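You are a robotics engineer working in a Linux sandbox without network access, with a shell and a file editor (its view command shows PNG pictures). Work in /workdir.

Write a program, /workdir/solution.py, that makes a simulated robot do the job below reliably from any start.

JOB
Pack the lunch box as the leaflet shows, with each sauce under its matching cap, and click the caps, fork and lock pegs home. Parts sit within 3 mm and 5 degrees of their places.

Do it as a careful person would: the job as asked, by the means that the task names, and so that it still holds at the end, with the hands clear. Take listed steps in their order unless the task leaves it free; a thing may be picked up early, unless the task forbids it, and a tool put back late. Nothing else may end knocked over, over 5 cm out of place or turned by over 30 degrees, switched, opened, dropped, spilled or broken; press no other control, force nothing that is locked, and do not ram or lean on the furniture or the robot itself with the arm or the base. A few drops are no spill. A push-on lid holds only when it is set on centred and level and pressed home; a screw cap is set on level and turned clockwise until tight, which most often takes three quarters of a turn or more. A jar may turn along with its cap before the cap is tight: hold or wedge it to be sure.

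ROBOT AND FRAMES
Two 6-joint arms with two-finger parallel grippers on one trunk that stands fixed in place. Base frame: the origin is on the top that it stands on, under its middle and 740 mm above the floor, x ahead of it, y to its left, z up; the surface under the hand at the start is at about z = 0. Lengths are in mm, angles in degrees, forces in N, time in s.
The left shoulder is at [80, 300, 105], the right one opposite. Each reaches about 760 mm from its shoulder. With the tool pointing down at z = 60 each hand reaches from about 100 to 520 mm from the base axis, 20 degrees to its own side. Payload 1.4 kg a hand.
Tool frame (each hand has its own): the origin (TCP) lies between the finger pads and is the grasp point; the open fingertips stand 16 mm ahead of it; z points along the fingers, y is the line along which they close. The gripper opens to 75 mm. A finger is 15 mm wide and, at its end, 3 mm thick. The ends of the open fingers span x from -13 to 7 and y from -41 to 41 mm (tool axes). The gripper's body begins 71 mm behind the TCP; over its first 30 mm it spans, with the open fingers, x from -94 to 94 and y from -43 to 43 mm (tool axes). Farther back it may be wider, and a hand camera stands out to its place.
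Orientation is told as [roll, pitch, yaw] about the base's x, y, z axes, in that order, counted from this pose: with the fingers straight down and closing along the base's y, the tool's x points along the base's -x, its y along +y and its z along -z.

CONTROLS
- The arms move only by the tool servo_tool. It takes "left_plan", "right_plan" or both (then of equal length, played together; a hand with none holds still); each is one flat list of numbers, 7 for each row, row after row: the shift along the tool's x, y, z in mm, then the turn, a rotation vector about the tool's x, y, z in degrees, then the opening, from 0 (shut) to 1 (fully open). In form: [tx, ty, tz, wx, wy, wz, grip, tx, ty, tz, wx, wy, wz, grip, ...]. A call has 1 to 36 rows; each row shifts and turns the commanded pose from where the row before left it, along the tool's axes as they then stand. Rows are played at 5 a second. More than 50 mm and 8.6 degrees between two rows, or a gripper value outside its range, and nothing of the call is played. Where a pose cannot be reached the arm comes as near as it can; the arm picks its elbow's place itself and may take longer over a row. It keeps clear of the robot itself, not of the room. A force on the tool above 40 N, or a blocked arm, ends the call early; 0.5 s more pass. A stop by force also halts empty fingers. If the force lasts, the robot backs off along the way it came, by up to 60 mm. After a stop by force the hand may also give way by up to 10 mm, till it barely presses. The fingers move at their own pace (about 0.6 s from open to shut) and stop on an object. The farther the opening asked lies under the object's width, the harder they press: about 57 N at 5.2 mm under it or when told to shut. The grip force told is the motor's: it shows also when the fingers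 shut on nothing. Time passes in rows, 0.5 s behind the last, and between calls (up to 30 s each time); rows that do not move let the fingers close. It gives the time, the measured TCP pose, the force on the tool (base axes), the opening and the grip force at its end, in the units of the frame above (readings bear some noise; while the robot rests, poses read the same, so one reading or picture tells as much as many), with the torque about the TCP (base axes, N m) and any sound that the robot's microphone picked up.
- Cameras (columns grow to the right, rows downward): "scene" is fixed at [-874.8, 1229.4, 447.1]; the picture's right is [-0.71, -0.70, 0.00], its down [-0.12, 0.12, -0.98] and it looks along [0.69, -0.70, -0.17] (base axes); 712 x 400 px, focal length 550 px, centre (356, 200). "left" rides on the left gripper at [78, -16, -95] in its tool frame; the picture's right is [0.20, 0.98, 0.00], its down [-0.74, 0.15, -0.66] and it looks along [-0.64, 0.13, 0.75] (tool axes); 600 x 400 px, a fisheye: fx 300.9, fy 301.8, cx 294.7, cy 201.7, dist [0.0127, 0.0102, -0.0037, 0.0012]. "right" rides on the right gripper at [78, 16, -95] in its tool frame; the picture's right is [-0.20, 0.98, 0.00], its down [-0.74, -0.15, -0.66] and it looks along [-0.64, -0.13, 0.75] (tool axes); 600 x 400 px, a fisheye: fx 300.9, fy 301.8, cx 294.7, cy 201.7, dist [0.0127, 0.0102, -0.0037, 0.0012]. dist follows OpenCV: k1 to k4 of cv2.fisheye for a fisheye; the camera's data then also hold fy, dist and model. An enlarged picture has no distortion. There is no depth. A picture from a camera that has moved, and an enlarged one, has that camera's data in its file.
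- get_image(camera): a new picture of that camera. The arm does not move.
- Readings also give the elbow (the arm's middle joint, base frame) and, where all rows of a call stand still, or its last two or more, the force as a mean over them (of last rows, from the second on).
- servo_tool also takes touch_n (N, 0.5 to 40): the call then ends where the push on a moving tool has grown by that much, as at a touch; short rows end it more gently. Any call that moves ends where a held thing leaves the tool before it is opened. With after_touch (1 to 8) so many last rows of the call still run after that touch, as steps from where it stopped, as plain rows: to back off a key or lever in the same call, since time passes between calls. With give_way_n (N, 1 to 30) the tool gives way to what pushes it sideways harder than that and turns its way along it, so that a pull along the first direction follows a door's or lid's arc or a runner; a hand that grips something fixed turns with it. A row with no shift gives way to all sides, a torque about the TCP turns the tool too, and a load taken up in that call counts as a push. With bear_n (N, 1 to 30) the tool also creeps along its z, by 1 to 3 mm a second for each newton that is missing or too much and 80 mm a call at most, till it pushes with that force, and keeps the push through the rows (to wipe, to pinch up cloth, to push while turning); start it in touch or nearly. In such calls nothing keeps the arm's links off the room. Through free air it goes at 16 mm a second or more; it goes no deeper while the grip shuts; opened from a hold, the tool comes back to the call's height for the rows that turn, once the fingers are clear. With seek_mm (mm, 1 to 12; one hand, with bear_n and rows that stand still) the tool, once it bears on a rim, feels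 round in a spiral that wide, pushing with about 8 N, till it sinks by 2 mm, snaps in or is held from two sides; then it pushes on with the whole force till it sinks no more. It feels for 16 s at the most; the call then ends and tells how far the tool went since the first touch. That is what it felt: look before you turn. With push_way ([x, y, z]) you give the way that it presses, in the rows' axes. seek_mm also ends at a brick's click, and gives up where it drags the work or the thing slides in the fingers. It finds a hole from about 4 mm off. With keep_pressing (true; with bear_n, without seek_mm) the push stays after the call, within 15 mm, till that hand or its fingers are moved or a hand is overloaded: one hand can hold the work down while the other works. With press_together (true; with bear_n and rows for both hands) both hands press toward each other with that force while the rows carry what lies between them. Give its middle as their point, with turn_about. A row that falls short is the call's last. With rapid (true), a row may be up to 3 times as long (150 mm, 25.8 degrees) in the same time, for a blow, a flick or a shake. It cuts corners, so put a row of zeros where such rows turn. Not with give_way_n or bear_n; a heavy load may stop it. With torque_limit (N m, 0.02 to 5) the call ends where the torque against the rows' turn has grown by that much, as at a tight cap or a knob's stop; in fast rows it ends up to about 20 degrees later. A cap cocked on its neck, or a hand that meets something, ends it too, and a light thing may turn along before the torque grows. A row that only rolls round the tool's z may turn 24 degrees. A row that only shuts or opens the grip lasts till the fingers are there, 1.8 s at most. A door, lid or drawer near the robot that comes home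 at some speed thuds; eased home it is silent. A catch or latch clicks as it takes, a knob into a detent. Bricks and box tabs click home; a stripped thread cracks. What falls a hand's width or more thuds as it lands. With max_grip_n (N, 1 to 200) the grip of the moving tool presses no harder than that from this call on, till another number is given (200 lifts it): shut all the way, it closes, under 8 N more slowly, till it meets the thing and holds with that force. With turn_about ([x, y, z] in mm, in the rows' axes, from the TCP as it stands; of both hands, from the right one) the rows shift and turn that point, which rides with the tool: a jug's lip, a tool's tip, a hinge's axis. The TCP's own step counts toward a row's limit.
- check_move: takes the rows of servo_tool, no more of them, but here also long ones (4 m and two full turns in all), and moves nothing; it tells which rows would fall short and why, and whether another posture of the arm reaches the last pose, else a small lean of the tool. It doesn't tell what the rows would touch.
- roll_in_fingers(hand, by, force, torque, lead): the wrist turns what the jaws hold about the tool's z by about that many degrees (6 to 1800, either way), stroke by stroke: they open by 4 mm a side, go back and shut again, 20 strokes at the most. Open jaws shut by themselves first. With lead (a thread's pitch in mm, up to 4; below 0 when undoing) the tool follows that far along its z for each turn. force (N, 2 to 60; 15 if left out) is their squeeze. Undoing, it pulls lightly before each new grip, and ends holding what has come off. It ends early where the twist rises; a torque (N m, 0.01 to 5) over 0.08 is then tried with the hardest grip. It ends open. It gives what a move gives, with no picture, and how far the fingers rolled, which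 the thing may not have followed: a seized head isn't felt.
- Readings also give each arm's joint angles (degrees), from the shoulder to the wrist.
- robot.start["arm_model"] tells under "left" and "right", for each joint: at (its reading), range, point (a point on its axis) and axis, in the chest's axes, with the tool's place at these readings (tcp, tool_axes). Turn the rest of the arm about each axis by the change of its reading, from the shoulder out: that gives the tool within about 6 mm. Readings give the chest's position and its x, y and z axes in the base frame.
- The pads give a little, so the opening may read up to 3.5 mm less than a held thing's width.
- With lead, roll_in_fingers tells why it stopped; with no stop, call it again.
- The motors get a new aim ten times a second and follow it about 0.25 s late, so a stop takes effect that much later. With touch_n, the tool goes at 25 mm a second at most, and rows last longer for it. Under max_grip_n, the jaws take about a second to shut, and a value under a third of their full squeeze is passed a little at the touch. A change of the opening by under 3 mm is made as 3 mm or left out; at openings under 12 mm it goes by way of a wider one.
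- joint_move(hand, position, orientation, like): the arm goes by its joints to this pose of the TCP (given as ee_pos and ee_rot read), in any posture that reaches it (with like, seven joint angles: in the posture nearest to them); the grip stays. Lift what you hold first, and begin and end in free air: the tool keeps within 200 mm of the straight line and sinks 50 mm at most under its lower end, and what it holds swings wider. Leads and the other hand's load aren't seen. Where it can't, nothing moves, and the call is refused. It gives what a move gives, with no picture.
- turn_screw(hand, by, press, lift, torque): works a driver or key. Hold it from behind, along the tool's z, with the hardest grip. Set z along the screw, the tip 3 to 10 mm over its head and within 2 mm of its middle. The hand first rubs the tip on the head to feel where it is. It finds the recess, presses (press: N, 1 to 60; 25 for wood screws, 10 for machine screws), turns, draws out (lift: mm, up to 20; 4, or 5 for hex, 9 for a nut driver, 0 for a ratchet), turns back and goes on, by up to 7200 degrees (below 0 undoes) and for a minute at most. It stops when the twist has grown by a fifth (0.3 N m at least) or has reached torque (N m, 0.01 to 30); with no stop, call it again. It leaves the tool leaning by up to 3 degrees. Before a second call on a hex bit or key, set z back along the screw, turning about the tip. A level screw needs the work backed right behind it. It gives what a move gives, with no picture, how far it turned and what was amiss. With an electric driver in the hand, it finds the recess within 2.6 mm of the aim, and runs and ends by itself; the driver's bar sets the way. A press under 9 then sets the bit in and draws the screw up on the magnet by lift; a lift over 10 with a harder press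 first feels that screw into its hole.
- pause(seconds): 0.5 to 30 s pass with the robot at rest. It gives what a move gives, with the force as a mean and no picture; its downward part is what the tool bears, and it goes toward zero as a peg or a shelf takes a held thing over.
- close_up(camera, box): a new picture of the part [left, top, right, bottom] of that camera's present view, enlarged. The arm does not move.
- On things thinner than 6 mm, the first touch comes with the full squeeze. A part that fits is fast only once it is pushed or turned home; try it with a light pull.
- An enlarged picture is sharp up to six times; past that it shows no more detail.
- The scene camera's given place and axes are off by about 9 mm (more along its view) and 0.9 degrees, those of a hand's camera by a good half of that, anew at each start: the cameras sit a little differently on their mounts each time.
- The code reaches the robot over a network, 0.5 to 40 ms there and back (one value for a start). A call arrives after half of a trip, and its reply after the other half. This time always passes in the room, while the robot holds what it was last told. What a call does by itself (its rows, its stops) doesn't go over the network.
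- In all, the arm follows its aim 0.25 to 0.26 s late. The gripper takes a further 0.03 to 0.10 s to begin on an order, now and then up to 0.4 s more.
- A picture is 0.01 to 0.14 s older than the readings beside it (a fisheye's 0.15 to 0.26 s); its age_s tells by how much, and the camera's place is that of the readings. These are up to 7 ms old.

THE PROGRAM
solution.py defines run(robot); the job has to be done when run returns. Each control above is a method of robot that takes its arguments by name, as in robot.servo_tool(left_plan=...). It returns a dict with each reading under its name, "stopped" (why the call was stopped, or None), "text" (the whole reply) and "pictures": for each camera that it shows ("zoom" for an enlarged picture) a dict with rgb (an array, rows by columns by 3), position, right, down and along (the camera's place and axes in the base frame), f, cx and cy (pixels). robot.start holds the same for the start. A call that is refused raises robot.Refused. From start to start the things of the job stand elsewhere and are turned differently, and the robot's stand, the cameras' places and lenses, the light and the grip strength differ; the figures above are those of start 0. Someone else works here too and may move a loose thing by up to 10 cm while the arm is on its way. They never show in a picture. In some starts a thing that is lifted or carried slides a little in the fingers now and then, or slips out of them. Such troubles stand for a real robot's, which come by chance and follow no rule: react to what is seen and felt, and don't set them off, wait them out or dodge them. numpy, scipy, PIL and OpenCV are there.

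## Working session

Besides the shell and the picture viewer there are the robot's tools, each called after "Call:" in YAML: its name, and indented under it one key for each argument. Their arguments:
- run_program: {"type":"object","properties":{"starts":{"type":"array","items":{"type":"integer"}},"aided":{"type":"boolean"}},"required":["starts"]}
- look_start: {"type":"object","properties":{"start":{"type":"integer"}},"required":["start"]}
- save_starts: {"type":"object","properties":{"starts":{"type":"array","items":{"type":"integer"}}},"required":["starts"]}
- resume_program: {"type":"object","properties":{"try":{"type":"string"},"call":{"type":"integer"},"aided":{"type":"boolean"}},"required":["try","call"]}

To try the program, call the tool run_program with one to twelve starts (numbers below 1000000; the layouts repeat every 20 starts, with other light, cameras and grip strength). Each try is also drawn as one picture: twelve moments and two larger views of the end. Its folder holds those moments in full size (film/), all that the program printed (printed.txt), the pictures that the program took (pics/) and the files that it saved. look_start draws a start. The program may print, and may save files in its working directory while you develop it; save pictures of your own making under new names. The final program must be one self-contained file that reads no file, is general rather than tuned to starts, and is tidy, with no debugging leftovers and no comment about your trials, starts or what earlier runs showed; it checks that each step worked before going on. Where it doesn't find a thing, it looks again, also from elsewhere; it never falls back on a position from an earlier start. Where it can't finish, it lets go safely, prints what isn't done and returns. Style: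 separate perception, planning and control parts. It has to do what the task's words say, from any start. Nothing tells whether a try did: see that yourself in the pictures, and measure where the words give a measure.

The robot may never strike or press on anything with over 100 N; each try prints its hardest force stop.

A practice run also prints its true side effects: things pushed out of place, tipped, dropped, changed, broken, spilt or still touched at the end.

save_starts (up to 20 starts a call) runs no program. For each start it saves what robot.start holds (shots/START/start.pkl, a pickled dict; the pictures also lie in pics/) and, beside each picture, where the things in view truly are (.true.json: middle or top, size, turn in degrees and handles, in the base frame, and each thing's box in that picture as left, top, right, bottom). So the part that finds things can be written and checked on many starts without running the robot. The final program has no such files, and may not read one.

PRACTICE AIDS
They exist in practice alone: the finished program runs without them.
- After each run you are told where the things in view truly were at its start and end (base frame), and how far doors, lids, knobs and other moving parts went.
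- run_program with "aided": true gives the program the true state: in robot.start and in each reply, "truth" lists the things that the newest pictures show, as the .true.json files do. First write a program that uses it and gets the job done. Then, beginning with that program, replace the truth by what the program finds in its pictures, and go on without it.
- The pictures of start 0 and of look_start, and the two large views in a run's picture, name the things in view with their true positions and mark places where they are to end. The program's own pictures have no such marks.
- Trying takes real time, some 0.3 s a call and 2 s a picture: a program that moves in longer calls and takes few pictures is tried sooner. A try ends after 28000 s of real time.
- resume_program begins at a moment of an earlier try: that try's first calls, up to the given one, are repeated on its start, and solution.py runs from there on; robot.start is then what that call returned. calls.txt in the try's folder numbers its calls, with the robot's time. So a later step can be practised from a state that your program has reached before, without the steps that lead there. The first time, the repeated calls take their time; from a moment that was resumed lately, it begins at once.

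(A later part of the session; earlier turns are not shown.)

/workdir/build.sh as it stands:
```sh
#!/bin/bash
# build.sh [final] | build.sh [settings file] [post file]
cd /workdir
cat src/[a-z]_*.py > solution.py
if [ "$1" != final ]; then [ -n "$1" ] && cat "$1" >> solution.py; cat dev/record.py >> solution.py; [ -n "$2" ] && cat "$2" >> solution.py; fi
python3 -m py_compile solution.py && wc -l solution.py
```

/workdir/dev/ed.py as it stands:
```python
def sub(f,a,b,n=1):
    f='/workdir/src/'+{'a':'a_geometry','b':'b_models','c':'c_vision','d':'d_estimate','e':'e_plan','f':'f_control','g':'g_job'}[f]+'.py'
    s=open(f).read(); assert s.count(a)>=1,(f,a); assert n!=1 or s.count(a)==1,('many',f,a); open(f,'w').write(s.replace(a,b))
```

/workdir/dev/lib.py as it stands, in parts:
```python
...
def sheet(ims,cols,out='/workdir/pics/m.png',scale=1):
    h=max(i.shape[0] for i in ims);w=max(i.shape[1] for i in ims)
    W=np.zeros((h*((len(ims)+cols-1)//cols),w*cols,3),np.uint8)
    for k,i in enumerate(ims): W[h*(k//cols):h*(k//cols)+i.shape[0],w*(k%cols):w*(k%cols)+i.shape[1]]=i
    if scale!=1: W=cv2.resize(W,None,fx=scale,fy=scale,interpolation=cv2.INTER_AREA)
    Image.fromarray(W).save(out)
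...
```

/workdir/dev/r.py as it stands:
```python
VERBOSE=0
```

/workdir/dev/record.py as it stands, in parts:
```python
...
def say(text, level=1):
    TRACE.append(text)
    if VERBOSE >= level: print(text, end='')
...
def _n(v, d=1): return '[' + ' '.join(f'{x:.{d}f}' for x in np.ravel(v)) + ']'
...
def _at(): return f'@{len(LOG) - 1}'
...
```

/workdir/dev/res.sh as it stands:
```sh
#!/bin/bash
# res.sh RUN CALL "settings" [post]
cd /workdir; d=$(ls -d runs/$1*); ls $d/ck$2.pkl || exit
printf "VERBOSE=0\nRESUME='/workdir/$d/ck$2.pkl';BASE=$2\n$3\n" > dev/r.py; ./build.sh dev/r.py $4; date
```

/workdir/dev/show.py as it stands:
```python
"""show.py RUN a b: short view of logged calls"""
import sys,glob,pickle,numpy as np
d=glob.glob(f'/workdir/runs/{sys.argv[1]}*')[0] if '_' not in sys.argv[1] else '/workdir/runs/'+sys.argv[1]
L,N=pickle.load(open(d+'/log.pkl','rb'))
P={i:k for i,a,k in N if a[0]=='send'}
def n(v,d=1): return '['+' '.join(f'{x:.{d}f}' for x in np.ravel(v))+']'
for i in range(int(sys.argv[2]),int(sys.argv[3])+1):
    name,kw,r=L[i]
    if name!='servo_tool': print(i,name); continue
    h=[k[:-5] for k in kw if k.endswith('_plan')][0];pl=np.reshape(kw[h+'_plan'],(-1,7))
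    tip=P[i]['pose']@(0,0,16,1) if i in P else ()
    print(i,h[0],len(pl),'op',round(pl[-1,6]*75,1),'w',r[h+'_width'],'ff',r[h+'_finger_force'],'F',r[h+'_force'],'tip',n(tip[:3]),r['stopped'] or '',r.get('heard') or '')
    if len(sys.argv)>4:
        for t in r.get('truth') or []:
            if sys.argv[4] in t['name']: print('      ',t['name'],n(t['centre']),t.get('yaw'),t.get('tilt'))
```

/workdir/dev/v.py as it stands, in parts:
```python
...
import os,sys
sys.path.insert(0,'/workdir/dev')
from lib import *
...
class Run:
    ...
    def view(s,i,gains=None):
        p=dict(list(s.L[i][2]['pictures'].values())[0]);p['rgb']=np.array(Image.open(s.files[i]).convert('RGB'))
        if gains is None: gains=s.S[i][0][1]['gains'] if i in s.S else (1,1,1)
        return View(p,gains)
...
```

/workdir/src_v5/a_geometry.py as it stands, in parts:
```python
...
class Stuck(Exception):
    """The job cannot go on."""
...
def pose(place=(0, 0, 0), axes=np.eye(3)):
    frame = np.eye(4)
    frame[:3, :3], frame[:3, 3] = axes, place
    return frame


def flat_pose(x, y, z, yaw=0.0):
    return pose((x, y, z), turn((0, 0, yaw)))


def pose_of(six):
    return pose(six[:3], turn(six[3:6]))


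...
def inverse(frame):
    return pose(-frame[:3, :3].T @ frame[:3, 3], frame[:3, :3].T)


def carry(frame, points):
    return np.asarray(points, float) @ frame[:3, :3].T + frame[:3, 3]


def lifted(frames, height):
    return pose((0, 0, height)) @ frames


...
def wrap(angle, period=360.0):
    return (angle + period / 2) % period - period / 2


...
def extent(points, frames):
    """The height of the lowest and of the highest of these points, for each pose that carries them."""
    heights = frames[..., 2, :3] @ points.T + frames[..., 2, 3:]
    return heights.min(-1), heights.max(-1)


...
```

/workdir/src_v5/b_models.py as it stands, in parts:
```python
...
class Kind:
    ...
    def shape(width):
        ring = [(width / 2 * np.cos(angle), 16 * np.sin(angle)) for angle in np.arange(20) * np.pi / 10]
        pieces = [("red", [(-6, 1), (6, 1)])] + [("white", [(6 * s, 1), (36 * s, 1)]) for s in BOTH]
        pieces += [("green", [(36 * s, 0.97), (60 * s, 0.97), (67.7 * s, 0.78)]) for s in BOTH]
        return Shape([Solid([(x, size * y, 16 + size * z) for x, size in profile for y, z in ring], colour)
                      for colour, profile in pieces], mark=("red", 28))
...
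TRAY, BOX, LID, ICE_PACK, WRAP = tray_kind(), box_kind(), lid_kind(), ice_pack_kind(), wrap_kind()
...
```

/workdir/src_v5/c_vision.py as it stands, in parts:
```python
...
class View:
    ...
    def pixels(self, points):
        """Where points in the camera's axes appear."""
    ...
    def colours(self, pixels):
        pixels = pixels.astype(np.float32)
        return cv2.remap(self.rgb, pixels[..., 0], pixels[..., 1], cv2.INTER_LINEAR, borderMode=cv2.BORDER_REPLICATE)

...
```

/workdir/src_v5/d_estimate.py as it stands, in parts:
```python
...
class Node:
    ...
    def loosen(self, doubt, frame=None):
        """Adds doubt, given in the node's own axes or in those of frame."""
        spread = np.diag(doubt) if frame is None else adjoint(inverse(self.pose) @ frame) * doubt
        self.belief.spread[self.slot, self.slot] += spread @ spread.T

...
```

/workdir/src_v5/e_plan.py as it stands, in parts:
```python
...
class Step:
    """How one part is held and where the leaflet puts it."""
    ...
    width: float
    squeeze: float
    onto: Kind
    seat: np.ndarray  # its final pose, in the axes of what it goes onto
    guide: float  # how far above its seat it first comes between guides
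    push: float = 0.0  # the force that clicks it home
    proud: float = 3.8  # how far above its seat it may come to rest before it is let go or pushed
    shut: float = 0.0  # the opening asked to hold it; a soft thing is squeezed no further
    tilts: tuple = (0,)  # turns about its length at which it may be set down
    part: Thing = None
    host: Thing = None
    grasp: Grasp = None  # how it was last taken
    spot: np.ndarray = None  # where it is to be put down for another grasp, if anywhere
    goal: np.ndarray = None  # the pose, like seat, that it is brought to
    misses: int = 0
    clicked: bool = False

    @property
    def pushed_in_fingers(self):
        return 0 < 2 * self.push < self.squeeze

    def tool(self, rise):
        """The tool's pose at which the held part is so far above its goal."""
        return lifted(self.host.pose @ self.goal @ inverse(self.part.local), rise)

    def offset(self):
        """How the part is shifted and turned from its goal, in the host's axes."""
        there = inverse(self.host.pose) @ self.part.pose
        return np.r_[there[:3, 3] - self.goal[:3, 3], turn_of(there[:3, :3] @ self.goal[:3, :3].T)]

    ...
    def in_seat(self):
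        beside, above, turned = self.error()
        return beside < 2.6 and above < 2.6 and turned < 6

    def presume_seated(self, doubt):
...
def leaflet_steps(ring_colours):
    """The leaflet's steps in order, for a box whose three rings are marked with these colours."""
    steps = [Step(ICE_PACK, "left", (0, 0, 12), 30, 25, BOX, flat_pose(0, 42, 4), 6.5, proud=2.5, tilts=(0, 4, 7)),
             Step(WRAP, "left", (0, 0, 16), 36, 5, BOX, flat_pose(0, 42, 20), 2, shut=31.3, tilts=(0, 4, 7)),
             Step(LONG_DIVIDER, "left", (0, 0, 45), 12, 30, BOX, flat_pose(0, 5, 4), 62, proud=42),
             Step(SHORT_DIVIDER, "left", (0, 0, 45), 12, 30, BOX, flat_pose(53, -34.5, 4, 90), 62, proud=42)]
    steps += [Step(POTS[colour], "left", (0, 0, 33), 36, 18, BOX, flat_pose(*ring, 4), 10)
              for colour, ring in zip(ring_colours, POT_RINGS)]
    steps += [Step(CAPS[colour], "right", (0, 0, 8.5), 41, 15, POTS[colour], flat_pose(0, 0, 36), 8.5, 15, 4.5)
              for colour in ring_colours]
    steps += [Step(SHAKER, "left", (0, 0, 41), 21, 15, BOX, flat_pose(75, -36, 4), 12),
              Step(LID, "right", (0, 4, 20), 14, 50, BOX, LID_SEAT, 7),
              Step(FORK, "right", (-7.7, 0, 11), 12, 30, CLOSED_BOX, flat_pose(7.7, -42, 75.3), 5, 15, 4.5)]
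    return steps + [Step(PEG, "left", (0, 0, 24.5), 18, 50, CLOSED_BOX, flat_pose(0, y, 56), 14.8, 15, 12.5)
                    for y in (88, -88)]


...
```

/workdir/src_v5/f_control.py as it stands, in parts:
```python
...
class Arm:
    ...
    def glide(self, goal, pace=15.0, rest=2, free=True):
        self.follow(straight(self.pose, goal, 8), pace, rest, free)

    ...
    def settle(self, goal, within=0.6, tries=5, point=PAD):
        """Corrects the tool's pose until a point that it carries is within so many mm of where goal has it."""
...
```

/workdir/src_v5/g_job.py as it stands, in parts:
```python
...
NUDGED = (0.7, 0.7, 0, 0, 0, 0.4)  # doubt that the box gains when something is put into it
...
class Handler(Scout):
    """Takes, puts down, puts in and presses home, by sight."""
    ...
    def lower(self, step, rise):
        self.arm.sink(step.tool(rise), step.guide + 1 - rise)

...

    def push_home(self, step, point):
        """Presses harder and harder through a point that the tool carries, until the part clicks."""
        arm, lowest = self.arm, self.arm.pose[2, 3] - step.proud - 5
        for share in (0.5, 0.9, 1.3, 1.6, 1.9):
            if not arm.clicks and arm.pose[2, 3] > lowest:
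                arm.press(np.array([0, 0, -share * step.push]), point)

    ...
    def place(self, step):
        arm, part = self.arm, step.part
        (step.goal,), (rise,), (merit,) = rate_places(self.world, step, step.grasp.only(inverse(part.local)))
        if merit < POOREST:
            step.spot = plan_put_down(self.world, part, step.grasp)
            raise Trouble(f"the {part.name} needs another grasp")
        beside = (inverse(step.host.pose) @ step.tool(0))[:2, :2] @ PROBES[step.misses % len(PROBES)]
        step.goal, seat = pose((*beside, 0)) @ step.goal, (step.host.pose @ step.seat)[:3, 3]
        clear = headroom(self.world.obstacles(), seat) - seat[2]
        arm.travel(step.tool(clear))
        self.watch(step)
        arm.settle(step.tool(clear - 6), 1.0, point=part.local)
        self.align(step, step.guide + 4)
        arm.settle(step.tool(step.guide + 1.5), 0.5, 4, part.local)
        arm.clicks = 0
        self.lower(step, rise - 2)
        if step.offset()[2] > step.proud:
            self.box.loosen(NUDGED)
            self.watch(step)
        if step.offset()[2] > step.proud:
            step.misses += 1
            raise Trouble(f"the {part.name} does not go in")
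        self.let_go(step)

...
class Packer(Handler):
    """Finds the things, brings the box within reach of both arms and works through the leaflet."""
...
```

```bash
cd /workdir; cat > /tmp/e.py <<'E'
import sys;sys.path.insert(0,'/workdir/dev')
from ed import sub
sub('e','''    tilts: tuple = (0,)  # turns about its length at which it may be set down
''','''    tilts: tuple = (0,)  # turns about its length at which it may be set down
    jiggle: tuple = ()  # shifts (x, y) that take it off the rim of a shallow pocket
    guided: bool = True  # whether its seat centres it
''')
sub('e','''        return beside < 2.6 and above < 2.6 and turned < 6
''','''        if self.jiggle:  # one end may be on the pocket's rim
            above = extent(self.kind.shape.corners, inverse(self.host.pose @ self.seat) @ self.part.pose)[1]
            above -= self.kind.shape.height
        return beside < (2.6 if self.guided else 2.0) and above < 2.6 and turned < 6
''')
sub('e','''    steps = [Step(ICE_PACK, "left", (0, 0, 12), 30, 25, BOX, flat_pose(0, 42, 4), 6.5, proud=2.5, tilts=(0, 4, 7)),
             Step(WRAP, "left", (0, 0, 16), 36, 5, BOX, flat_pose(0, 42, 20), 2, shut=31.3, tilts=(0, 4, 7)),
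''','''    steps = [Step(ICE_PACK, "left", (0, 0, 12), 30, 25, BOX, flat_pose(0, 42, 4), 6.5, proud=2.5, tilts=(0, 4, 7),
                  jiggle=((3, 0), (-3, 0), (0, -1))),
             Step(WRAP, "left", (0, 0, 16), 36, 5, BOX, flat_pose(0, 42, 20), 2, shut=31.3, tilts=(0, 4, 7),
                  guided=False),
''')
sub('e','''    def tool(self, rise):
        """The tool's pose at which the held part is so far above its goal."""
        return lifted(self.host.pose @ self.goal @ inverse(self.part.local), rise)
''','''    def tool(self, rise, shift=(0, 0)):
        """The tool's pose at which the held part is so far above and beside its goal."""
        return lifted(self.host.pose @ pose((*shift, 0)) @ self.goal @ inverse(self.part.local), rise)
''')
sub('g','''    def push_home(self, step, point):''','''    def touch_down(self, step, rise):
        """Lowers the held part the last of its way. One that nothing guides is raised again if it lands aside."""
        arm = self.arm
        for _ in range(4):
            arm.settle(step.tool(step.guide + 1.5), 0.5, 4, step.part.local)
            arm.clicks = 0
            self.lower(step, rise - 2)
            if step.guided or np.linalg.norm(step.offset()[:2]) < 1.1:
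                break
        for shift in step.jiggle:
            arm.glide(step.tool(rise - 3, shift), 3, 1, free=False)
            self.box.loosen(NUDGED)

    def push_home(self, step, point):''')
sub('g','''        arm.settle(step.tool(step.guide + 1.5), 0.5, 4, part.local)
        arm.clicks = 0
        self.lower(step, rise - 2)
        if step.offset''','''        self.touch_down(step, rise)
        if step.offset''')
E
python3 /tmp/e.py
cat > dev/x_ice.py <<'E'

# stop after the wrap; aim the ice pack aside by BIAS
_carry = Packer.carry_out
def carry_out(self, step):
    if self.steps.index(step) >= 2: raise Stuck('test over')
    _carry(self, step)
Packer.carry_out = carry_out
_touch = Handler.touch_down
def touch_down(self, step, rise):
    if step.jiggle and not step.misses and not getattr(step, 'biased', 0):
        step.goal = pose((*BIAS, 0)) @ step.goal; step.biased = 1
    _touch(self, step, rise)
    say(f"  touched{_at()} {_n(step.offset())} F {self.arm.reply[self.arm.name + '_force']}\n", 0)
Handler.touch_down = touch_down
E
dev/res.sh 042_start26 48 "BIAS=(0,0);VERBOSE=1" dev/x_ice.py
```

```text
runs/042_start26/ck48.pkl
2497 solution.py
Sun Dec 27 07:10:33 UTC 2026
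```

Call:
resume_program:
  try: "runs/042_start26"
  call: 48
  aided: true

```text
start 26: the program ran to its end; ended at 291 s after 99 calls; force stops 0; side effects: none; picture: runs/043_start26/film.png
truly, at the start (base frame, mm): lunch box middle [307.0, 95.0, 33.0], turned 177.0 degrees; ice pack middle [417.0, 437.0, 12.0], turned -90.0 degrees; rolled lettuce wrap middle [347.0, 437.0, 20.0], turned -90.0 degrees; long divider middle [287.0, 425.0, 31.0], turned -90.0 degrees; short divider middle [287.0, 290.0, 30.0], turned -90.0 degrees; ketchup pot middle [232.0, 420.0, 26.0], turned -90.0 degrees; mustard pot middle [232.0, 350.0, 26.0], turned -90.0 degrees; mayo pot middle [232.0, 490.0, 27.0], turned -90.0 degrees; mini shaker middle [230.0, 280.0, 29.0], turned -90.0 degrees; lunch box lid middle [364.0, -171.0, 20.0], turned -91.0 degrees; red pot cap middle [300.0, -315.0, 10.0], turned -91.0 degrees; yellow pot cap middle [436.0, -318.0, 10.0], turned -91.0 degrees; white pot cap middle [368.0, -316.0, 10.0], turned -91.0 degrees; lunch fork middle [240.0, -159.0, 17.0], turned -91.0 degrees; lock peg middle [417.0, 290.0, 19.0], turned -90.0 degrees; lock peg middle [352.0, 290.0, 19.0], turned -90.0 degrees
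truly, at the end (base frame, mm): lunch box middle [213.0, 76.0, 33.0], turned 136.0 degrees; ice pack middle [184.0, 46.0, 12.0], turned -44.0 degrees; rolled lettuce wrap middle [183.0, 46.0, 36.0], turned 136.0 degrees; long divider middle [287.0, 425.0, 31.0], turned -90.0 degrees; short divider middle [287.0, 290.0, 30.0], turned -90.0 degrees; ketchup pot middle [232.0, 420.0, 26.0], turned -90.0 degrees; mustard pot middle [232.0, 350.0, 26.0], turned -90.0 degrees; mayo pot middle [232.0, 490.0, 27.0], turned -90.0 degrees; mini shaker middle [230.0, 280.0, 29.0], turned -90.0 degrees; lunch box lid middle [364.0, -171.0, 20.0], turned -91.0 degrees; red pot cap middle [300.0, -315.0, 10.0], turned -91.0 degrees; yellow pot cap middle [436.0, -318.0, 10.0], turned -91.0 degrees; white pot cap middle [368.0, -316.0, 10.0], turned -91.0 degrees; lunch fork middle [240.0, -159.0, 17.0], turned -91.0 degrees; lock peg middle [417.0, 290.0, 19.0], turned -90.0 degrees; lock peg middle [352.0, 290.0, 19.0], turned -90.0 degrees
[0@0] drag left -> [210.7 78.2] 136
ice pack@25 left 0.95/302 yaw -90 lean 0 roll -0 w 29.6 F 21.1
  down@58 [0.4 0.5 0.6 0.2 0.0 -0.2] F [0.8, 0.5, 2.3] 
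  touched@61 [-1.4 0.8 -0.3 0.2 0.2 -0.2] F [0.6, -1.6, 3.8]
  set@66 ice pack True 0.82/308 [0.9 0.9 0.9] 
[1@66] wrap@77 left 0.79/337 yaw 90 lean -0 roll -0 w 31.0 F 3.6
  down@93 [0.3 0.3 1.4 0.1 -0.0 -0.1] F [0.2, -0.3, 3.3] 
  touched@93 [0.3 0.3 1.4 0.1 -0.0 -0.1] F [0.2, -0.3, 3.3]
  set@98 wrap True 0.90/397 [0.5 0.5 0.2] 
STUCK test over
```

```bash
cd /workdir; dev/res.sh 042_start26 48 "BIAS=(2.5,0);VERBOSE=1" dev/x_ice.py
```

```text
runs/042_start26/ck48.pkl
2497 solution.py
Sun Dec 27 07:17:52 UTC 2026
```

Call:
resume_program:
  try: "runs/042_start26"
  call: 48
  aided: true

```text
start 26: the program ran to its end; ended at 296 s after 91 calls; force stops 0; side effects: none; picture: runs/044_start26/film.png
truly, at the start (base frame, mm): lunch box middle [307.0, 95.0, 33.0], turned 177.0 degrees; ice pack middle [417.0, 437.0, 12.0], turned -90.0 degrees; rolled lettuce wrap middle [347.0, 437.0, 20.0], turned -90.0 degrees; long divider middle [287.0, 425.0, 31.0], turned -90.0 degrees; short divider middle [287.0, 290.0, 30.0], turned -90.0 degrees; ketchup pot middle [232.0, 420.0, 26.0], turned -90.0 degrees; mustard pot middle [232.0, 350.0, 26.0], turned -90.0 degrees; mayo pot middle [232.0, 490.0, 27.0], turned -90.0 degrees; mini shaker middle [230.0, 280.0, 29.0], turned -90.0 degrees; lunch box lid middle [364.0, -171.0, 20.0], turned -91.0 degrees; red pot cap middle [300.0, -315.0, 10.0], turned -91.0 degrees; yellow pot cap middle [436.0, -318.0, 10.0], turned -91.0 degrees; white pot cap middle [368.0, -316.0, 10.0], turned -91.0 degrees; lunch fork middle [240.0, -159.0, 17.0], turned -91.0 degrees; lock peg middle [417.0, 290.0, 19.0], turned -90.0 degrees; lock peg middle [352.0, 290.0, 19.0], turned -90.0 degrees
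truly, at the end (base frame, mm): lunch box middle [214.0, 79.0, 33.0], turned 135.0 degrees; ice pack middle [185.0, 49.0, 15.0], turned -45.0 degrees; rolled lettuce wrap middle [187.0, 50.0, 39.0], turned 135.0 degrees; long divider middle [287.0, 425.0, 31.0], turned -90.0 degrees; short divider middle [287.0, 290.0, 30.0], turned -90.0 degrees; ketchup pot middle [232.0, 420.0, 26.0], turned -90.0 degrees; mustard pot middle [232.0, 350.0, 26.0], turned -90.0 degrees; mayo pot middle [232.0, 490.0, 27.0], turned -90.0 degrees; mini shaker middle [230.0, 280.0, 29.0], turned -90.0 degrees; lunch box lid middle [364.0, -171.0, 20.0], turned -91.0 degrees; red pot cap middle [300.0, -315.0, 10.0], turned -91.0 degrees; yellow pot cap middle [436.0, -318.0, 10.0], turned -91.0 degrees; white pot cap middle [368.0, -316.0, 10.0], turned -91.0 degrees; lunch fork middle [240.0, -159.0, 17.0], turned -91.0 degrees; lock peg middle [417.0, 290.0, 19.0], turned -90.0 degrees; lock peg middle [352.0, 290.0, 19.0], turned -90.0 degrees
[0@0] drag left -> [212.3 79.7] 135
ice pack@24 left 0.95/306 yaw -90 lean 0 roll -0 w 29.6 F 22.3
  down@44 [-0.5 0.3 1.9 0.1 0.2 0.1] F [0.6, -0.2, 1.9] 
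  touched@47 [-4.0 0.8 -0.7 0.2 0.8 -0.1] F [-0.4, -1.3, 1.8]
  set@56 ice pack True 0.60/138 [0.8 0.3 2.2] 
[1@56] wrap@65 left 0.79/345 yaw 90 lean 0 roll -0 w 31.0 F 3.5
  down@83 [-0.3 0.2 1.8 0.0 0.3 -0.0] F [-0.4, -0.5, 4.3] 
  touched@83 [-0.3 0.2 1.8 0.0 0.3 -0.0] F [-0.4, -0.5, 4.3]
  set@90 wrap True 0.92/425 [1.4 2.3 0.5] 
STUCK test over
```

```bash
cd /workdir; python3 dev/show.py 044 54 68 "ice"; dev/res.sh 042_start26 48 "BIAS=(-2.8,0);VERBOSE=1" dev/x_ice.py
```

```text
54 get_image
55 l 29 op 75.0 w 74.8 ff 0.1 F [0.2, -0.1, 0.2] tip [189.0 47.7 108.5]  
       ice pack [185.0 49.0 16.0] -45.0 9
56 get_image
57 l 29 op 75.0 w 74.8 ff 0.1 F [-0.4, 0.2, 0.9] tip [345.5 438.0 59.5]  
       ice pack [185.0 49.0 16.0] -45.0 9
58 get_image
59 l 8 op 48.0 w 48.4 ff 0.0 F [0.5, 0.1, 0.3] tip [346.9 437.3 35.7]  
       ice pack [185.0 49.0 16.0] -45.0 9
60 get_image
61 l 2 op 48.0 w 48.4 ff 0.1 F [0.9, 0.2, -0.3] tip [346.3 437.5 33.9]  
       ice pack [185.0 49.0 16.0] -45.0 9
62 l 4 op 48.0 w 48.4 ff 0.1 F [0.1, 0.0, 0.4] tip [345.9 437.8 21.2]  
       ice pack [185.0 49.0 16.0] -45.0 9
63 l 3 op 48.0 w 48.4 ff 0.1 F [-0.1, -0.9, 0.3] tip [346.0 438.1 14.1]  
       ice pack [185.0 49.0 16.0] -45.0 9
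64 l 2 op 38.0 w 38.3 ff 0.2 F [-0.3, -0.3, -0.2] tip [345.8 438.2 13.9]  
       ice pack [185.0 49.0 16.0] -45.0 9
65 l 2 op 31.3 w 31.0 ff 3.5 F [-0.5, -0.2, 0.3] tip [] stopped in row 2 (left hand): the held thing left the tool; the commanded pose is now the measured one 
       ice pack [185.0 49.0 16.0] -45.0 9
66 l 6 op 31.3 w 31.0 ff 3.9 F [-0.1, 0.4, -1.1] tip [345.4 438.0 37.4]  
       ice pack [185.0 49.0 16.0] -45.0 9
67 l 36 op 31.3 w 31.0 ff 3.5 F [0.3, -1.0, -0.4] tip []  
       ice pack [185.0 49.0 16.0] -45.0 9
68 l 3 op 31.3 w 31.0 ff 4.3 F [0.3, -0.6, -0.3] tip [185.1 51.0 89.4]  
       ice pack [185.0 49.0 16.0] -45.0 9
runs/042_start26/ck48.pkl
2497 solution.py
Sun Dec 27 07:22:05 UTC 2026
```

Call:
resume_program:
  try: "runs/042_start26"
  call: 48
  aided: true

```text
start 26: the program ran to its end; ended at 440 s after 201 calls; force stops 0; side effects: none; picture: runs/045_start26/film.png
truly, at the start (base frame, mm): lunch box middle [307.0, 95.0, 33.0], turned 177.0 degrees; ice pack middle [417.0, 437.0, 12.0], turned -90.0 degrees; rolled lettuce wrap middle [347.0, 437.0, 20.0], turned -90.0 degrees; long divider middle [287.0, 425.0, 31.0], turned -90.0 degrees; short divider middle [287.0, 290.0, 30.0], turned -90.0 degrees; ketchup pot middle [232.0, 420.0, 26.0], turned -90.0 degrees; mustard pot middle [232.0, 350.0, 26.0], turned -90.0 degrees; mayo pot middle [232.0, 490.0, 27.0], turned -90.0 degrees; mini shaker middle [230.0, 280.0, 29.0], turned -90.0 degrees; lunch box lid middle [364.0, -171.0, 20.0], turned -91.0 degrees; red pot cap middle [300.0, -315.0, 10.0], turned -91.0 degrees; yellow pot cap middle [436.0, -318.0, 10.0], turned -91.0 degrees; white pot cap middle [368.0, -316.0, 10.0], turned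 -91.0 degrees; lunch fork middle [240.0, -159.0, 17.0], turned -91.0 degrees; lock peg middle [417.0, 290.0, 19.0], turned -90.0 degrees; lock peg middle [352.0, 290.0, 19.0], turned -90.0 degrees
truly, at the end (base frame, mm): lunch box middle [212.0, 78.0, 33.0], turned 135.0 degrees; ice pack middle [182.0, 49.0, 12.0], turned -45.0 degrees; rolled lettuce wrap middle [182.0, 48.0, 36.0], turned 135.0 degrees; long divider middle [287.0, 425.0, 31.0], turned -90.0 degrees; short divider middle [287.0, 290.0, 30.0], turned -90.0 degrees; ketchup pot middle [232.0, 420.0, 26.0], turned -90.0 degrees; mustard pot middle [232.0, 350.0, 26.0], turned -90.0 degrees; mayo pot middle [232.0, 490.0, 27.0], turned -90.0 degrees; mini shaker middle [230.0, 280.0, 29.0], turned -90.0 degrees; lunch box lid middle [364.0, -171.0, 20.0], turned -91.0 degrees; red pot cap middle [300.0, -315.0, 10.0], turned -91.0 degrees; yellow pot cap middle [436.0, -318.0, 10.0], turned -91.0 degrees; white pot cap middle [368.0, -316.0, 10.0], turned -91.0 degrees; lunch fork middle [240.0, -159.0, 17.0], turned -91.0 degrees; lock peg middle [417.0, 290.0, 19.0], turned -90.0 degrees; lock peg middle [352.0, 290.0, 19.0], turned -90.0 degrees
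[0@0] drag left -> [211.1 79.8] 136
ice pack@26 left 0.97/296 yaw -90 lean 0 roll -0 w 29.6 F 20.4
  down@46 [0.2 0.1 2.5 0.2 0.2 -0.1] F [0.0, -0.1, 2.2] 
  touched@49 [-2.3 0.5 1.9 0.2 0.3 -0.2] F [0.1, -1.5, 5.2]
  set@58 ice pack True 0.85/191 [3.9 2.9 3.5] 
[0@58] ice pack@70 right 0.88/215 yaw 136 lean 10 roll 8 w 31.0 F 21.3
  down@102 [-0.6 0.9 2.6 0.1 0.1 -0.1] F [0.0, 1.4, 4.3] 
  touched@105 [-0.8 1.2 2.5 0.2 0.1 -0.2] F [-0.1, -0.4, 2.0]
@106 Trying again: the ice pack does not go in
[0@109]   down@129 [1.1 -2.1 5.7 -0.8 -0.4 -0.2] F [0.5, 0.4, 4.4] 
  touched@132 [1.0 -2.4 5.2 -1.0 -0.4 -0.3] F [-0.5, -1.2, 3.2]
@133 Trying again: the ice pack does not go in
[0@136]   down@156 [-0.2 0.4 -1.0 -0.2 0.1 -0.2] F [1.2, 0.5, 2.1] 
  touched@159 [0.3 0.1 -1.0 -0.0 0.2 -0.2] F [-1.1, -1.1, -1.0]
  set@164 ice pack True 0.68/198 [1.2 -0.5 0.7] 
[1@164] wrap@178 left 0.77/327 yaw 90 lean 0 roll -0 w 31.6 F 3.3
  down@195 [-0.3 0.2 1.7 0.1 0.1 -0.0] F [0.0, -0.2, 2.3] 
  touched@195 [-0.3 0.2 1.7 0.1 0.1 -0.0] F [0.0, -0.2, 2.3]
  set@200 wrap True 0.85/368 [0.4 0.9 0.4] 
STUCK test over
```

```bash
cd /workdir; cat > dev/inb.py <<'E'
"""inb.py RUN name a b: true and estimated pose in the box's frame"""
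from v import *
R=Run(sys.argv[1]);P={i:k for i,a,k in R.N if a[0]=='send'}
for i in range(int(sys.argv[3]),int(sys.argv[4])+1):
    n,kw,r=R.L[i];tr=r.get('truth') or []
    b=[t for t in tr if t['name']=='lunch box'];t=[t for t in tr if sys.argv[2] in t['name']]
    if not(b and t): print(i,n);continue
    b,t=b[0],t[0];B=inverse(flat_pose(*b['centre'][:2],0,b['yaw']))
    h=[k[:-5] for k in kw if k.endswith('_plan')]
    s=''
    if i in P and h: s=f"tip {(B@P[i]['pose']@(0,0,16,1))[:3].round(1)} F {(B[:3,:3]@r[h[0]+'_force']).round(1)} w {r[h[0]+'_width']}"
    print(i,n[:5],carry(B,t['centre']).round(1),'yaw',wrap(t['yaw']-b['yaw'],180),'tilt',t.get('tilt'),'box',b['centre'][:2],b['yaw'],s)
E
python3 dev/inb.py 044_start26 "ice" 40 52;python3 dev/inb.py 045_start26 "ice" 42 53; python3 dev/inb.py 045_start26 "ice" 98 106;python3 dev/inb.py 045_start26 "ice" 125 133; python3 dev/inb.py 043_start26 "ice" 55 66; python3 dev/v.py 044_start26 52 54 56 c=3
```

```text
40 servo [ 2.1 41.7 25. ] yaw 0.0 tilt 8 box [214.0, 79.0] 135.0 tip [ 3.6 42.9 20.4] F [-0.5 -0.2 -0.7] w 29.6
41 servo [ 1.4 41.  25. ] yaw 0.0 tilt 8 box [214.0, 79.0] 135.0 tip [ 2.7 42.6 20.1] F [ 0.8 -1.  -0.9] w 29.6
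42 servo [ 2.1 40.3 24. ] yaw 0.0 tilt 8 box [214.0, 79.0] 135.0 tip [ 3.2 42.2 19.6] F [-1.1  0.1 -1. ] w 29.6
43 servo [ 2.1 40.3 23. ] yaw 0.0 tilt 8 box [214.0, 79.0] 135.0 tip [ 3.6 42.3 18.1] F [-1.3  0.4  1.6] w 29.6
44 servo [ 2.8 41.  19. ] yaw 0.0 tilt 8 box [214.0, 79.0] 135.0 tip [ 3.4 42.8 13.8] F [-0.6 -0.3  1.9] w 29.6
45 servo [ 2.8 41.  19. ] yaw 0.0 tilt 8 box [214.0, 79.0] 135.0 tip [ 3.6 42.8 13.7] F [-2.2  0.1  4.5] w 29.6
46 servo [-2.1 41.7 18. ] yaw 0.0 tilt 8 box [214.0, 79.0] 135.0 tip [-0.4 43.6 12.8] F [ 2.9 -0.6  1.1] w 29.6
47 servo [-1.4 42.4 16. ] yaw 0.0 tilt 8 box [214.0, 79.0] 135.0 tip [-0.1 43.3 11.2] F [-0.6  1.2  1.8] w 29.6
48 servo [-1.4 42.4 16. ] yaw 0.0 tilt 8 box [214.0, 79.0] 135.0 tip [-0.3 43.3 11.2] F [-0.8  1.3  0.1] w 29.6
49 servo [-0.7 41.7 16. ] yaw 0.0 tilt 9 box [214.0, 79.0] 135.0 tip [-0.2 43.2 11.2] F [-0.4 -0.2 -0.4] w 35.7
50 servo [-0.7 41.7 16. ] yaw 0.0 tilt 9 box [214.0, 79.0] 135.0 tip [ 0.1 42.8 84.9] F [ 0.1  0.8 -0.2] w 35.7
51 servo [-0.7 41.7 16. ] yaw 0.0 tilt 9 box [214.0, 79.0] 135.0 tip [-0.  43.1 94. ] F [ 0.4 -0.1 -0.5] w 74.8
52 get_i [-0.7 41.7 16. ] yaw 0.0 tilt 9 box [214.0, 79.0] 135.0 
42 servo [-1.4 41.7 24. ] yaw -1.0 tilt 8 box [213.0, 79.0] 136.0 tip [ 0.  43.3 19.5] F [ 1.4 -0.6 -1. ] w 29.6
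43 servo [-1.4 41.7 24. ] yaw -1.0 tilt 8 box [213.0, 79.0] 136.0 tip [-0.1 42.6 19.7] F [-0.2 -0.2 -1.2] w 29.6
44 servo [-2.1 41.1 25. ] yaw -1.0 tilt 8 box [213.0, 79.0] 136.0 tip [-0.3 42.3 21.4] F [-0.9  0.1 -1.5] w 29.6
45 servo [-0.7 41.  21. ] yaw -1.0 tilt 8 box [213.0, 79.0] 136.0 tip [ 0.1 42.4 16.7] F [ 0.5 -0.5  0.3] w 29.6
46 servo [-1.4 41.7 19. ] yaw -1.0 tilt 8 box [213.0, 79.0] 136.0 tip [-0.  42.4 15.1] F [-0.1  0.1  2.2] w 29.6
47 servo [-1.4 41.7 19. ] yaw -1.0 tilt 8 box [213.0, 79.0] 136.0 tip [-0.2 42.5 14.6] F [-0.9 -0.3  6.3] w 29.6
48 servo [-4.2 41.8 19. ] yaw -1.0 tilt 8 box [213.0, 79.0] 136.0 tip [-2.8 42.9 14.5] F [1.2 0.8 1.4] w 29.6
49 servo [-4.2 41.8 19. ] yaw -1.0 tilt 8 box [213.0, 79.0] 136.0 tip [-2.5 42.8 14.5] F [-1.1  1.   5.2] w 29.6
50 servo [-4.2 41.8 19. ] yaw -1.0 tilt 8 box [213.0, 79.0] 136.0 tip [-2.6 42.8 14.7] F [-1.3  0.2  0.7] w 29.6
51 servo [-3.5 41.1 16. ] yaw 0.0 tilt 3 box [213.0, 79.0] 136.0 tip [-2.4 42.8 14.4] F [0.3 0.7 0.4] w 35.7
52 servo [-3.5 41.1 16. ] yaw 0.0 tilt 3 box [213.0, 79.0] 136.0 tip [-3.3 42.  85.8] F [ 0.2  0.8 -0.6] w 35.7
53 servo [-3.5 41.1 16. ] yaw 0.0 tilt 3 box [213.0, 79.0] 136.0 tip [-3.6 42.3 95. ] F [ 0.2  1.1 -0.9] w 74.8
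98 servo [-0.7 39.6 24. ] yaw 0.0 tilt 6 box [213.0, 79.0] 136.0 tip [ 3.4 41.3 18.6] F [0.6 0.3 0.1] w 30.7
99 servo [-1.4 41.7 24. ] yaw 0.0 tilt 7 box [213.0, 79.0] 136.0 tip [ 2.8 43.2 18.2] F [-0.8 -0.3 -0.4] w 30.7
100 servo [-0.7 39.6 23. ] yaw 0.0 tilt 6 box [213.0, 79.0] 136.0 tip [ 3.7 41.3 17.9] F [ 1.2 -2.  -0.5] w 30.7
101 servo [-1.4 41.7 22. ] yaw 0.0 tilt 7 box [213.0, 79.0] 136.0 tip [ 2.8 43.4 17.1] F [-0.  -1.6 -1.4] w 30.7
102 servo [-1.4 43.2 19. ] yaw 1.0 tilt 8 box [213.0, 79.0] 136.0 tip [ 3.  43.5 12.8] F [ 1.  -1.   4.3] w 30.7
103 servo [-0.7 42.4 19. ] yaw 1.0 tilt 8 box [213.0, 79.0] 136.0 tip [ 3.7 43.5 12.8] F [-0.1 -0.3  3.3] w 30.7
104 servo [-0.7 42.4 19. ] yaw 1.0 tilt 8 box [213.0, 79.0] 136.0 tip [ 2.6 43.8 12.7] F [ 1.5 -0.7  3.1] w 30.7
105 servo [-0.7 42.4 19. ] yaw 1.0 tilt 8 box [213.0, 79.0] 136.0 tip [ 2.8 43.8 12.7] F [-0.2  0.4  2. ] w 30.7
106 get_i [-0.7 42.4 19. ] yaw 1.0 tilt 8 box [213.0, 79.0] 136.0 
125 get_i [-1.4 41.7 24. ] yaw 0.0 tilt 4 box [213.0, 79.0] 136.0 
126 servo [-1.4 41.7 24. ] yaw 0.0 tilt 4 box [213.0, 79.0] 136.0 tip [ 3.3 42.5 18.4] F [-0.  -1.1 -1.3] w 30.4
127 servo [-0.7 41.  22. ] yaw 0.0 tilt 4 box [213.0, 79.0] 136.0 tip [ 3.6 42.2 15.9] F [ 0.6  0.6 -1.6] w 30.4
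128 servo [-0.  40.3 21. ] yaw 0.0 tilt 4 box [213.0, 79.0] 136.0 tip [ 4.4 40.5 14.9] F [-0.4 -1.6  2.1] w 30.4
129 servo [-0.  40.3 21. ] yaw 0.0 tilt 4 box [213.0, 79.0] 136.0 tip [ 4.8 40.3 14.5] F [-0.1 -0.6  4.4] w 30.4
130 servo [ 0.7 39.6 21. ] yaw 0.0 tilt 4 box [213.0, 79.0] 136.0 tip [ 5.3 40.1 14.2] F [-1.   0.8  4.4] w 30.4
131 servo [ 0.7 39.6 21. ] yaw 0.0 tilt 4 box [213.0, 79.0] 136.0 tip [ 4.5 40.4 14.1] F [0.6 0.1 5.2] w 30.7
132 servo [ 0.7 39.6 21. ] yaw 0.0 tilt 4 box [213.0, 79.0] 136.0 tip [ 4.6 40.  14. ] F [-0.5  1.2  3.2] w 30.7
133 get_i [ 0.7 39.6 21. ] yaw 0.0 tilt 4 box [213.0, 79.0] 136.0 
55 servo [ 0.7 41.  22. ] yaw 0.0 tilt 7 box [213.0, 77.0] 136.0 tip [ 3.1 42.5 17.7] F [ 0.1 -0.4 -0.5] w 29.6
56 servo [ 0.7 41.  24. ] yaw 0.0 tilt 7 box [213.0, 77.0] 136.0 tip [ 2.6 42.4 19.1] F [ 0.8  0.3 -1.2] w 29.6
57 servo [ 0.7 41.  18. ] yaw 0.0 tilt 7 box [213.0, 77.0] 136.0 tip [ 2.4 43.1 13.6] F [ 1.1 -0.  -0.1] w 29.6
58 servo [ 1.4 41.7 16. ] yaw 0.0 tilt 7 box [213.0, 77.0] 136.0 tip [ 2.7 42.9 11.1] F [-0.2 -0.9  2.3] w 29.6
59 servo [ 1.4 41.7 15. ] yaw 0.0 tilt 7 box [213.0, 77.0] 136.0 tip [ 2.8 43.  10.8] F [-1.  -0.1  2.2] w 29.6
60 servo [-0.7 42.4 16. ] yaw 0.0 tilt 7 box [213.0, 77.0] 136.0 tip [ 0.5 43.3 10.9] F [ 2.  -1.2  0.6] w 29.6
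61 servo [-0.7 42.4 15. ] yaw 0.0 tilt 7 box [213.0, 77.0] 136.0 tip [ 1.  43.1 10.2] F [-1.5  0.7  3.8] w 29.6
62 servo [-0.7 42.4 15. ] yaw 0.0 tilt 7 box [213.0, 77.0] 136.0 tip [ 1.1 43.1 10.3] F [-0.2 -0.2  2. ] w 29.6
63 servo [ 0.  41.7 12. ] yaw 0.0 tilt 0 box [213.0, 76.0] 136.0 tip [ 2.  42.4 10.3] F [-0.3  0.6  0.4] w 35.7
64 servo [ 0.  41.7 12. ] yaw 0.0 tilt 0 box [213.0, 76.0] 136.0 tip [ 2.6 42.  83.6] F [-1.4 -0.8 -1.8] w 35.7
65 servo [ 0.  41.7 12. ] yaw 0.0 tilt 0 box [213.0, 76.0] 136.0 tip [ 3.4 41.9 92.3] F [ 0.4 -0.3 -0.6] w 74.8
66 get_i [ 0.  41.7 12. ] yaw 0.0 tilt 0 box [213.0, 76.0] 136.0 
```

View /workdir/pics/m.png

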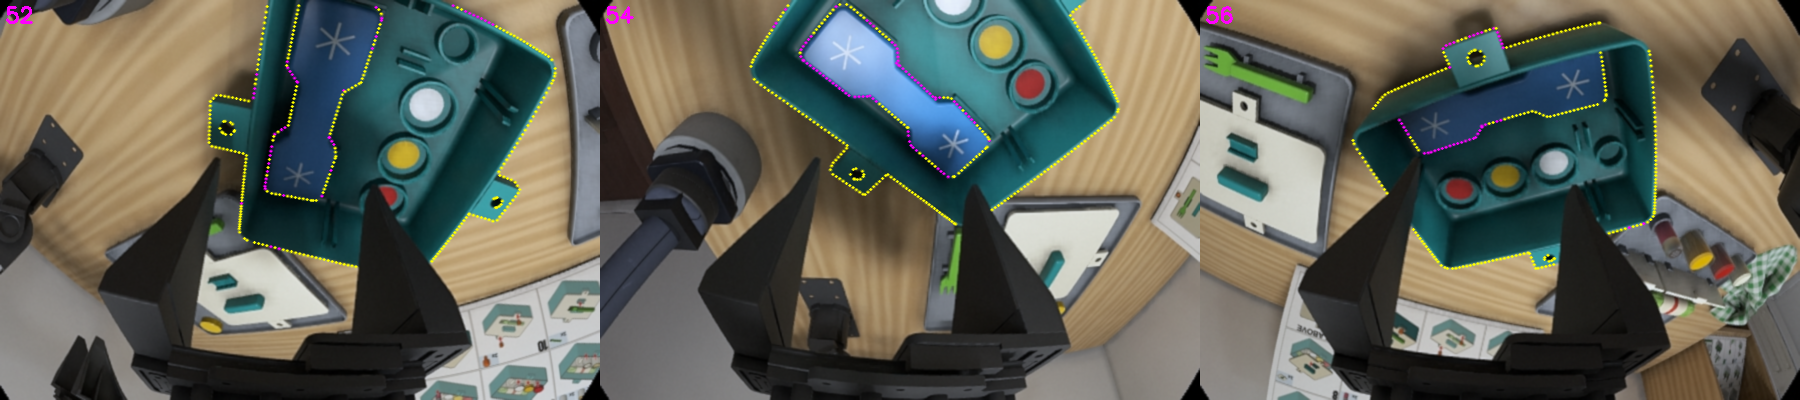

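```bash
cd /workdir; cat > /tmp/st.py <<'E'
import sys;sys.path.insert(0,'/workdir/dev')
from v import *
ims=[]
xs,ys=np.meshgrid(np.arange(-85,85,0.2),np.arange(-28,28,0.2))
for run in ['042_start21','042_start26','037_start15','038_start17','042_start20','036_start12']:
    R=Run(run)
    c=[(i,k) for i in sorted(R.S) for n,k in R.S[i] if n=='ice pack' and k['found'] and not k['held'] and k['support']>.9 and i<90]
    for i,k in (c[0],c[-1]):
        v=R.view(i);fr=k['frame']@pose_of(k['change'])
        px=v.pixels(carry(fr,np.stack([xs,ys,0*xs+16],-1)))
        im=v.colours(px).clip(0,255).astype(np.uint8).copy()
        for x in (-54,54): cv2.circle(im,(int((x+85)*5),140),2,(255,0,0),-1);cv2.circle(im,(int((x+85)*5),140),70,(255,0,0),1)
        cv2.putText(im,f'{run} {i}',(330,20),0,.6,(255,255,0),1);ims.append(im)
sheet(ims,2)
E
OMP_NUM_THREADS=1 python3 /tmp/st.py
```

```text
(no output)
```

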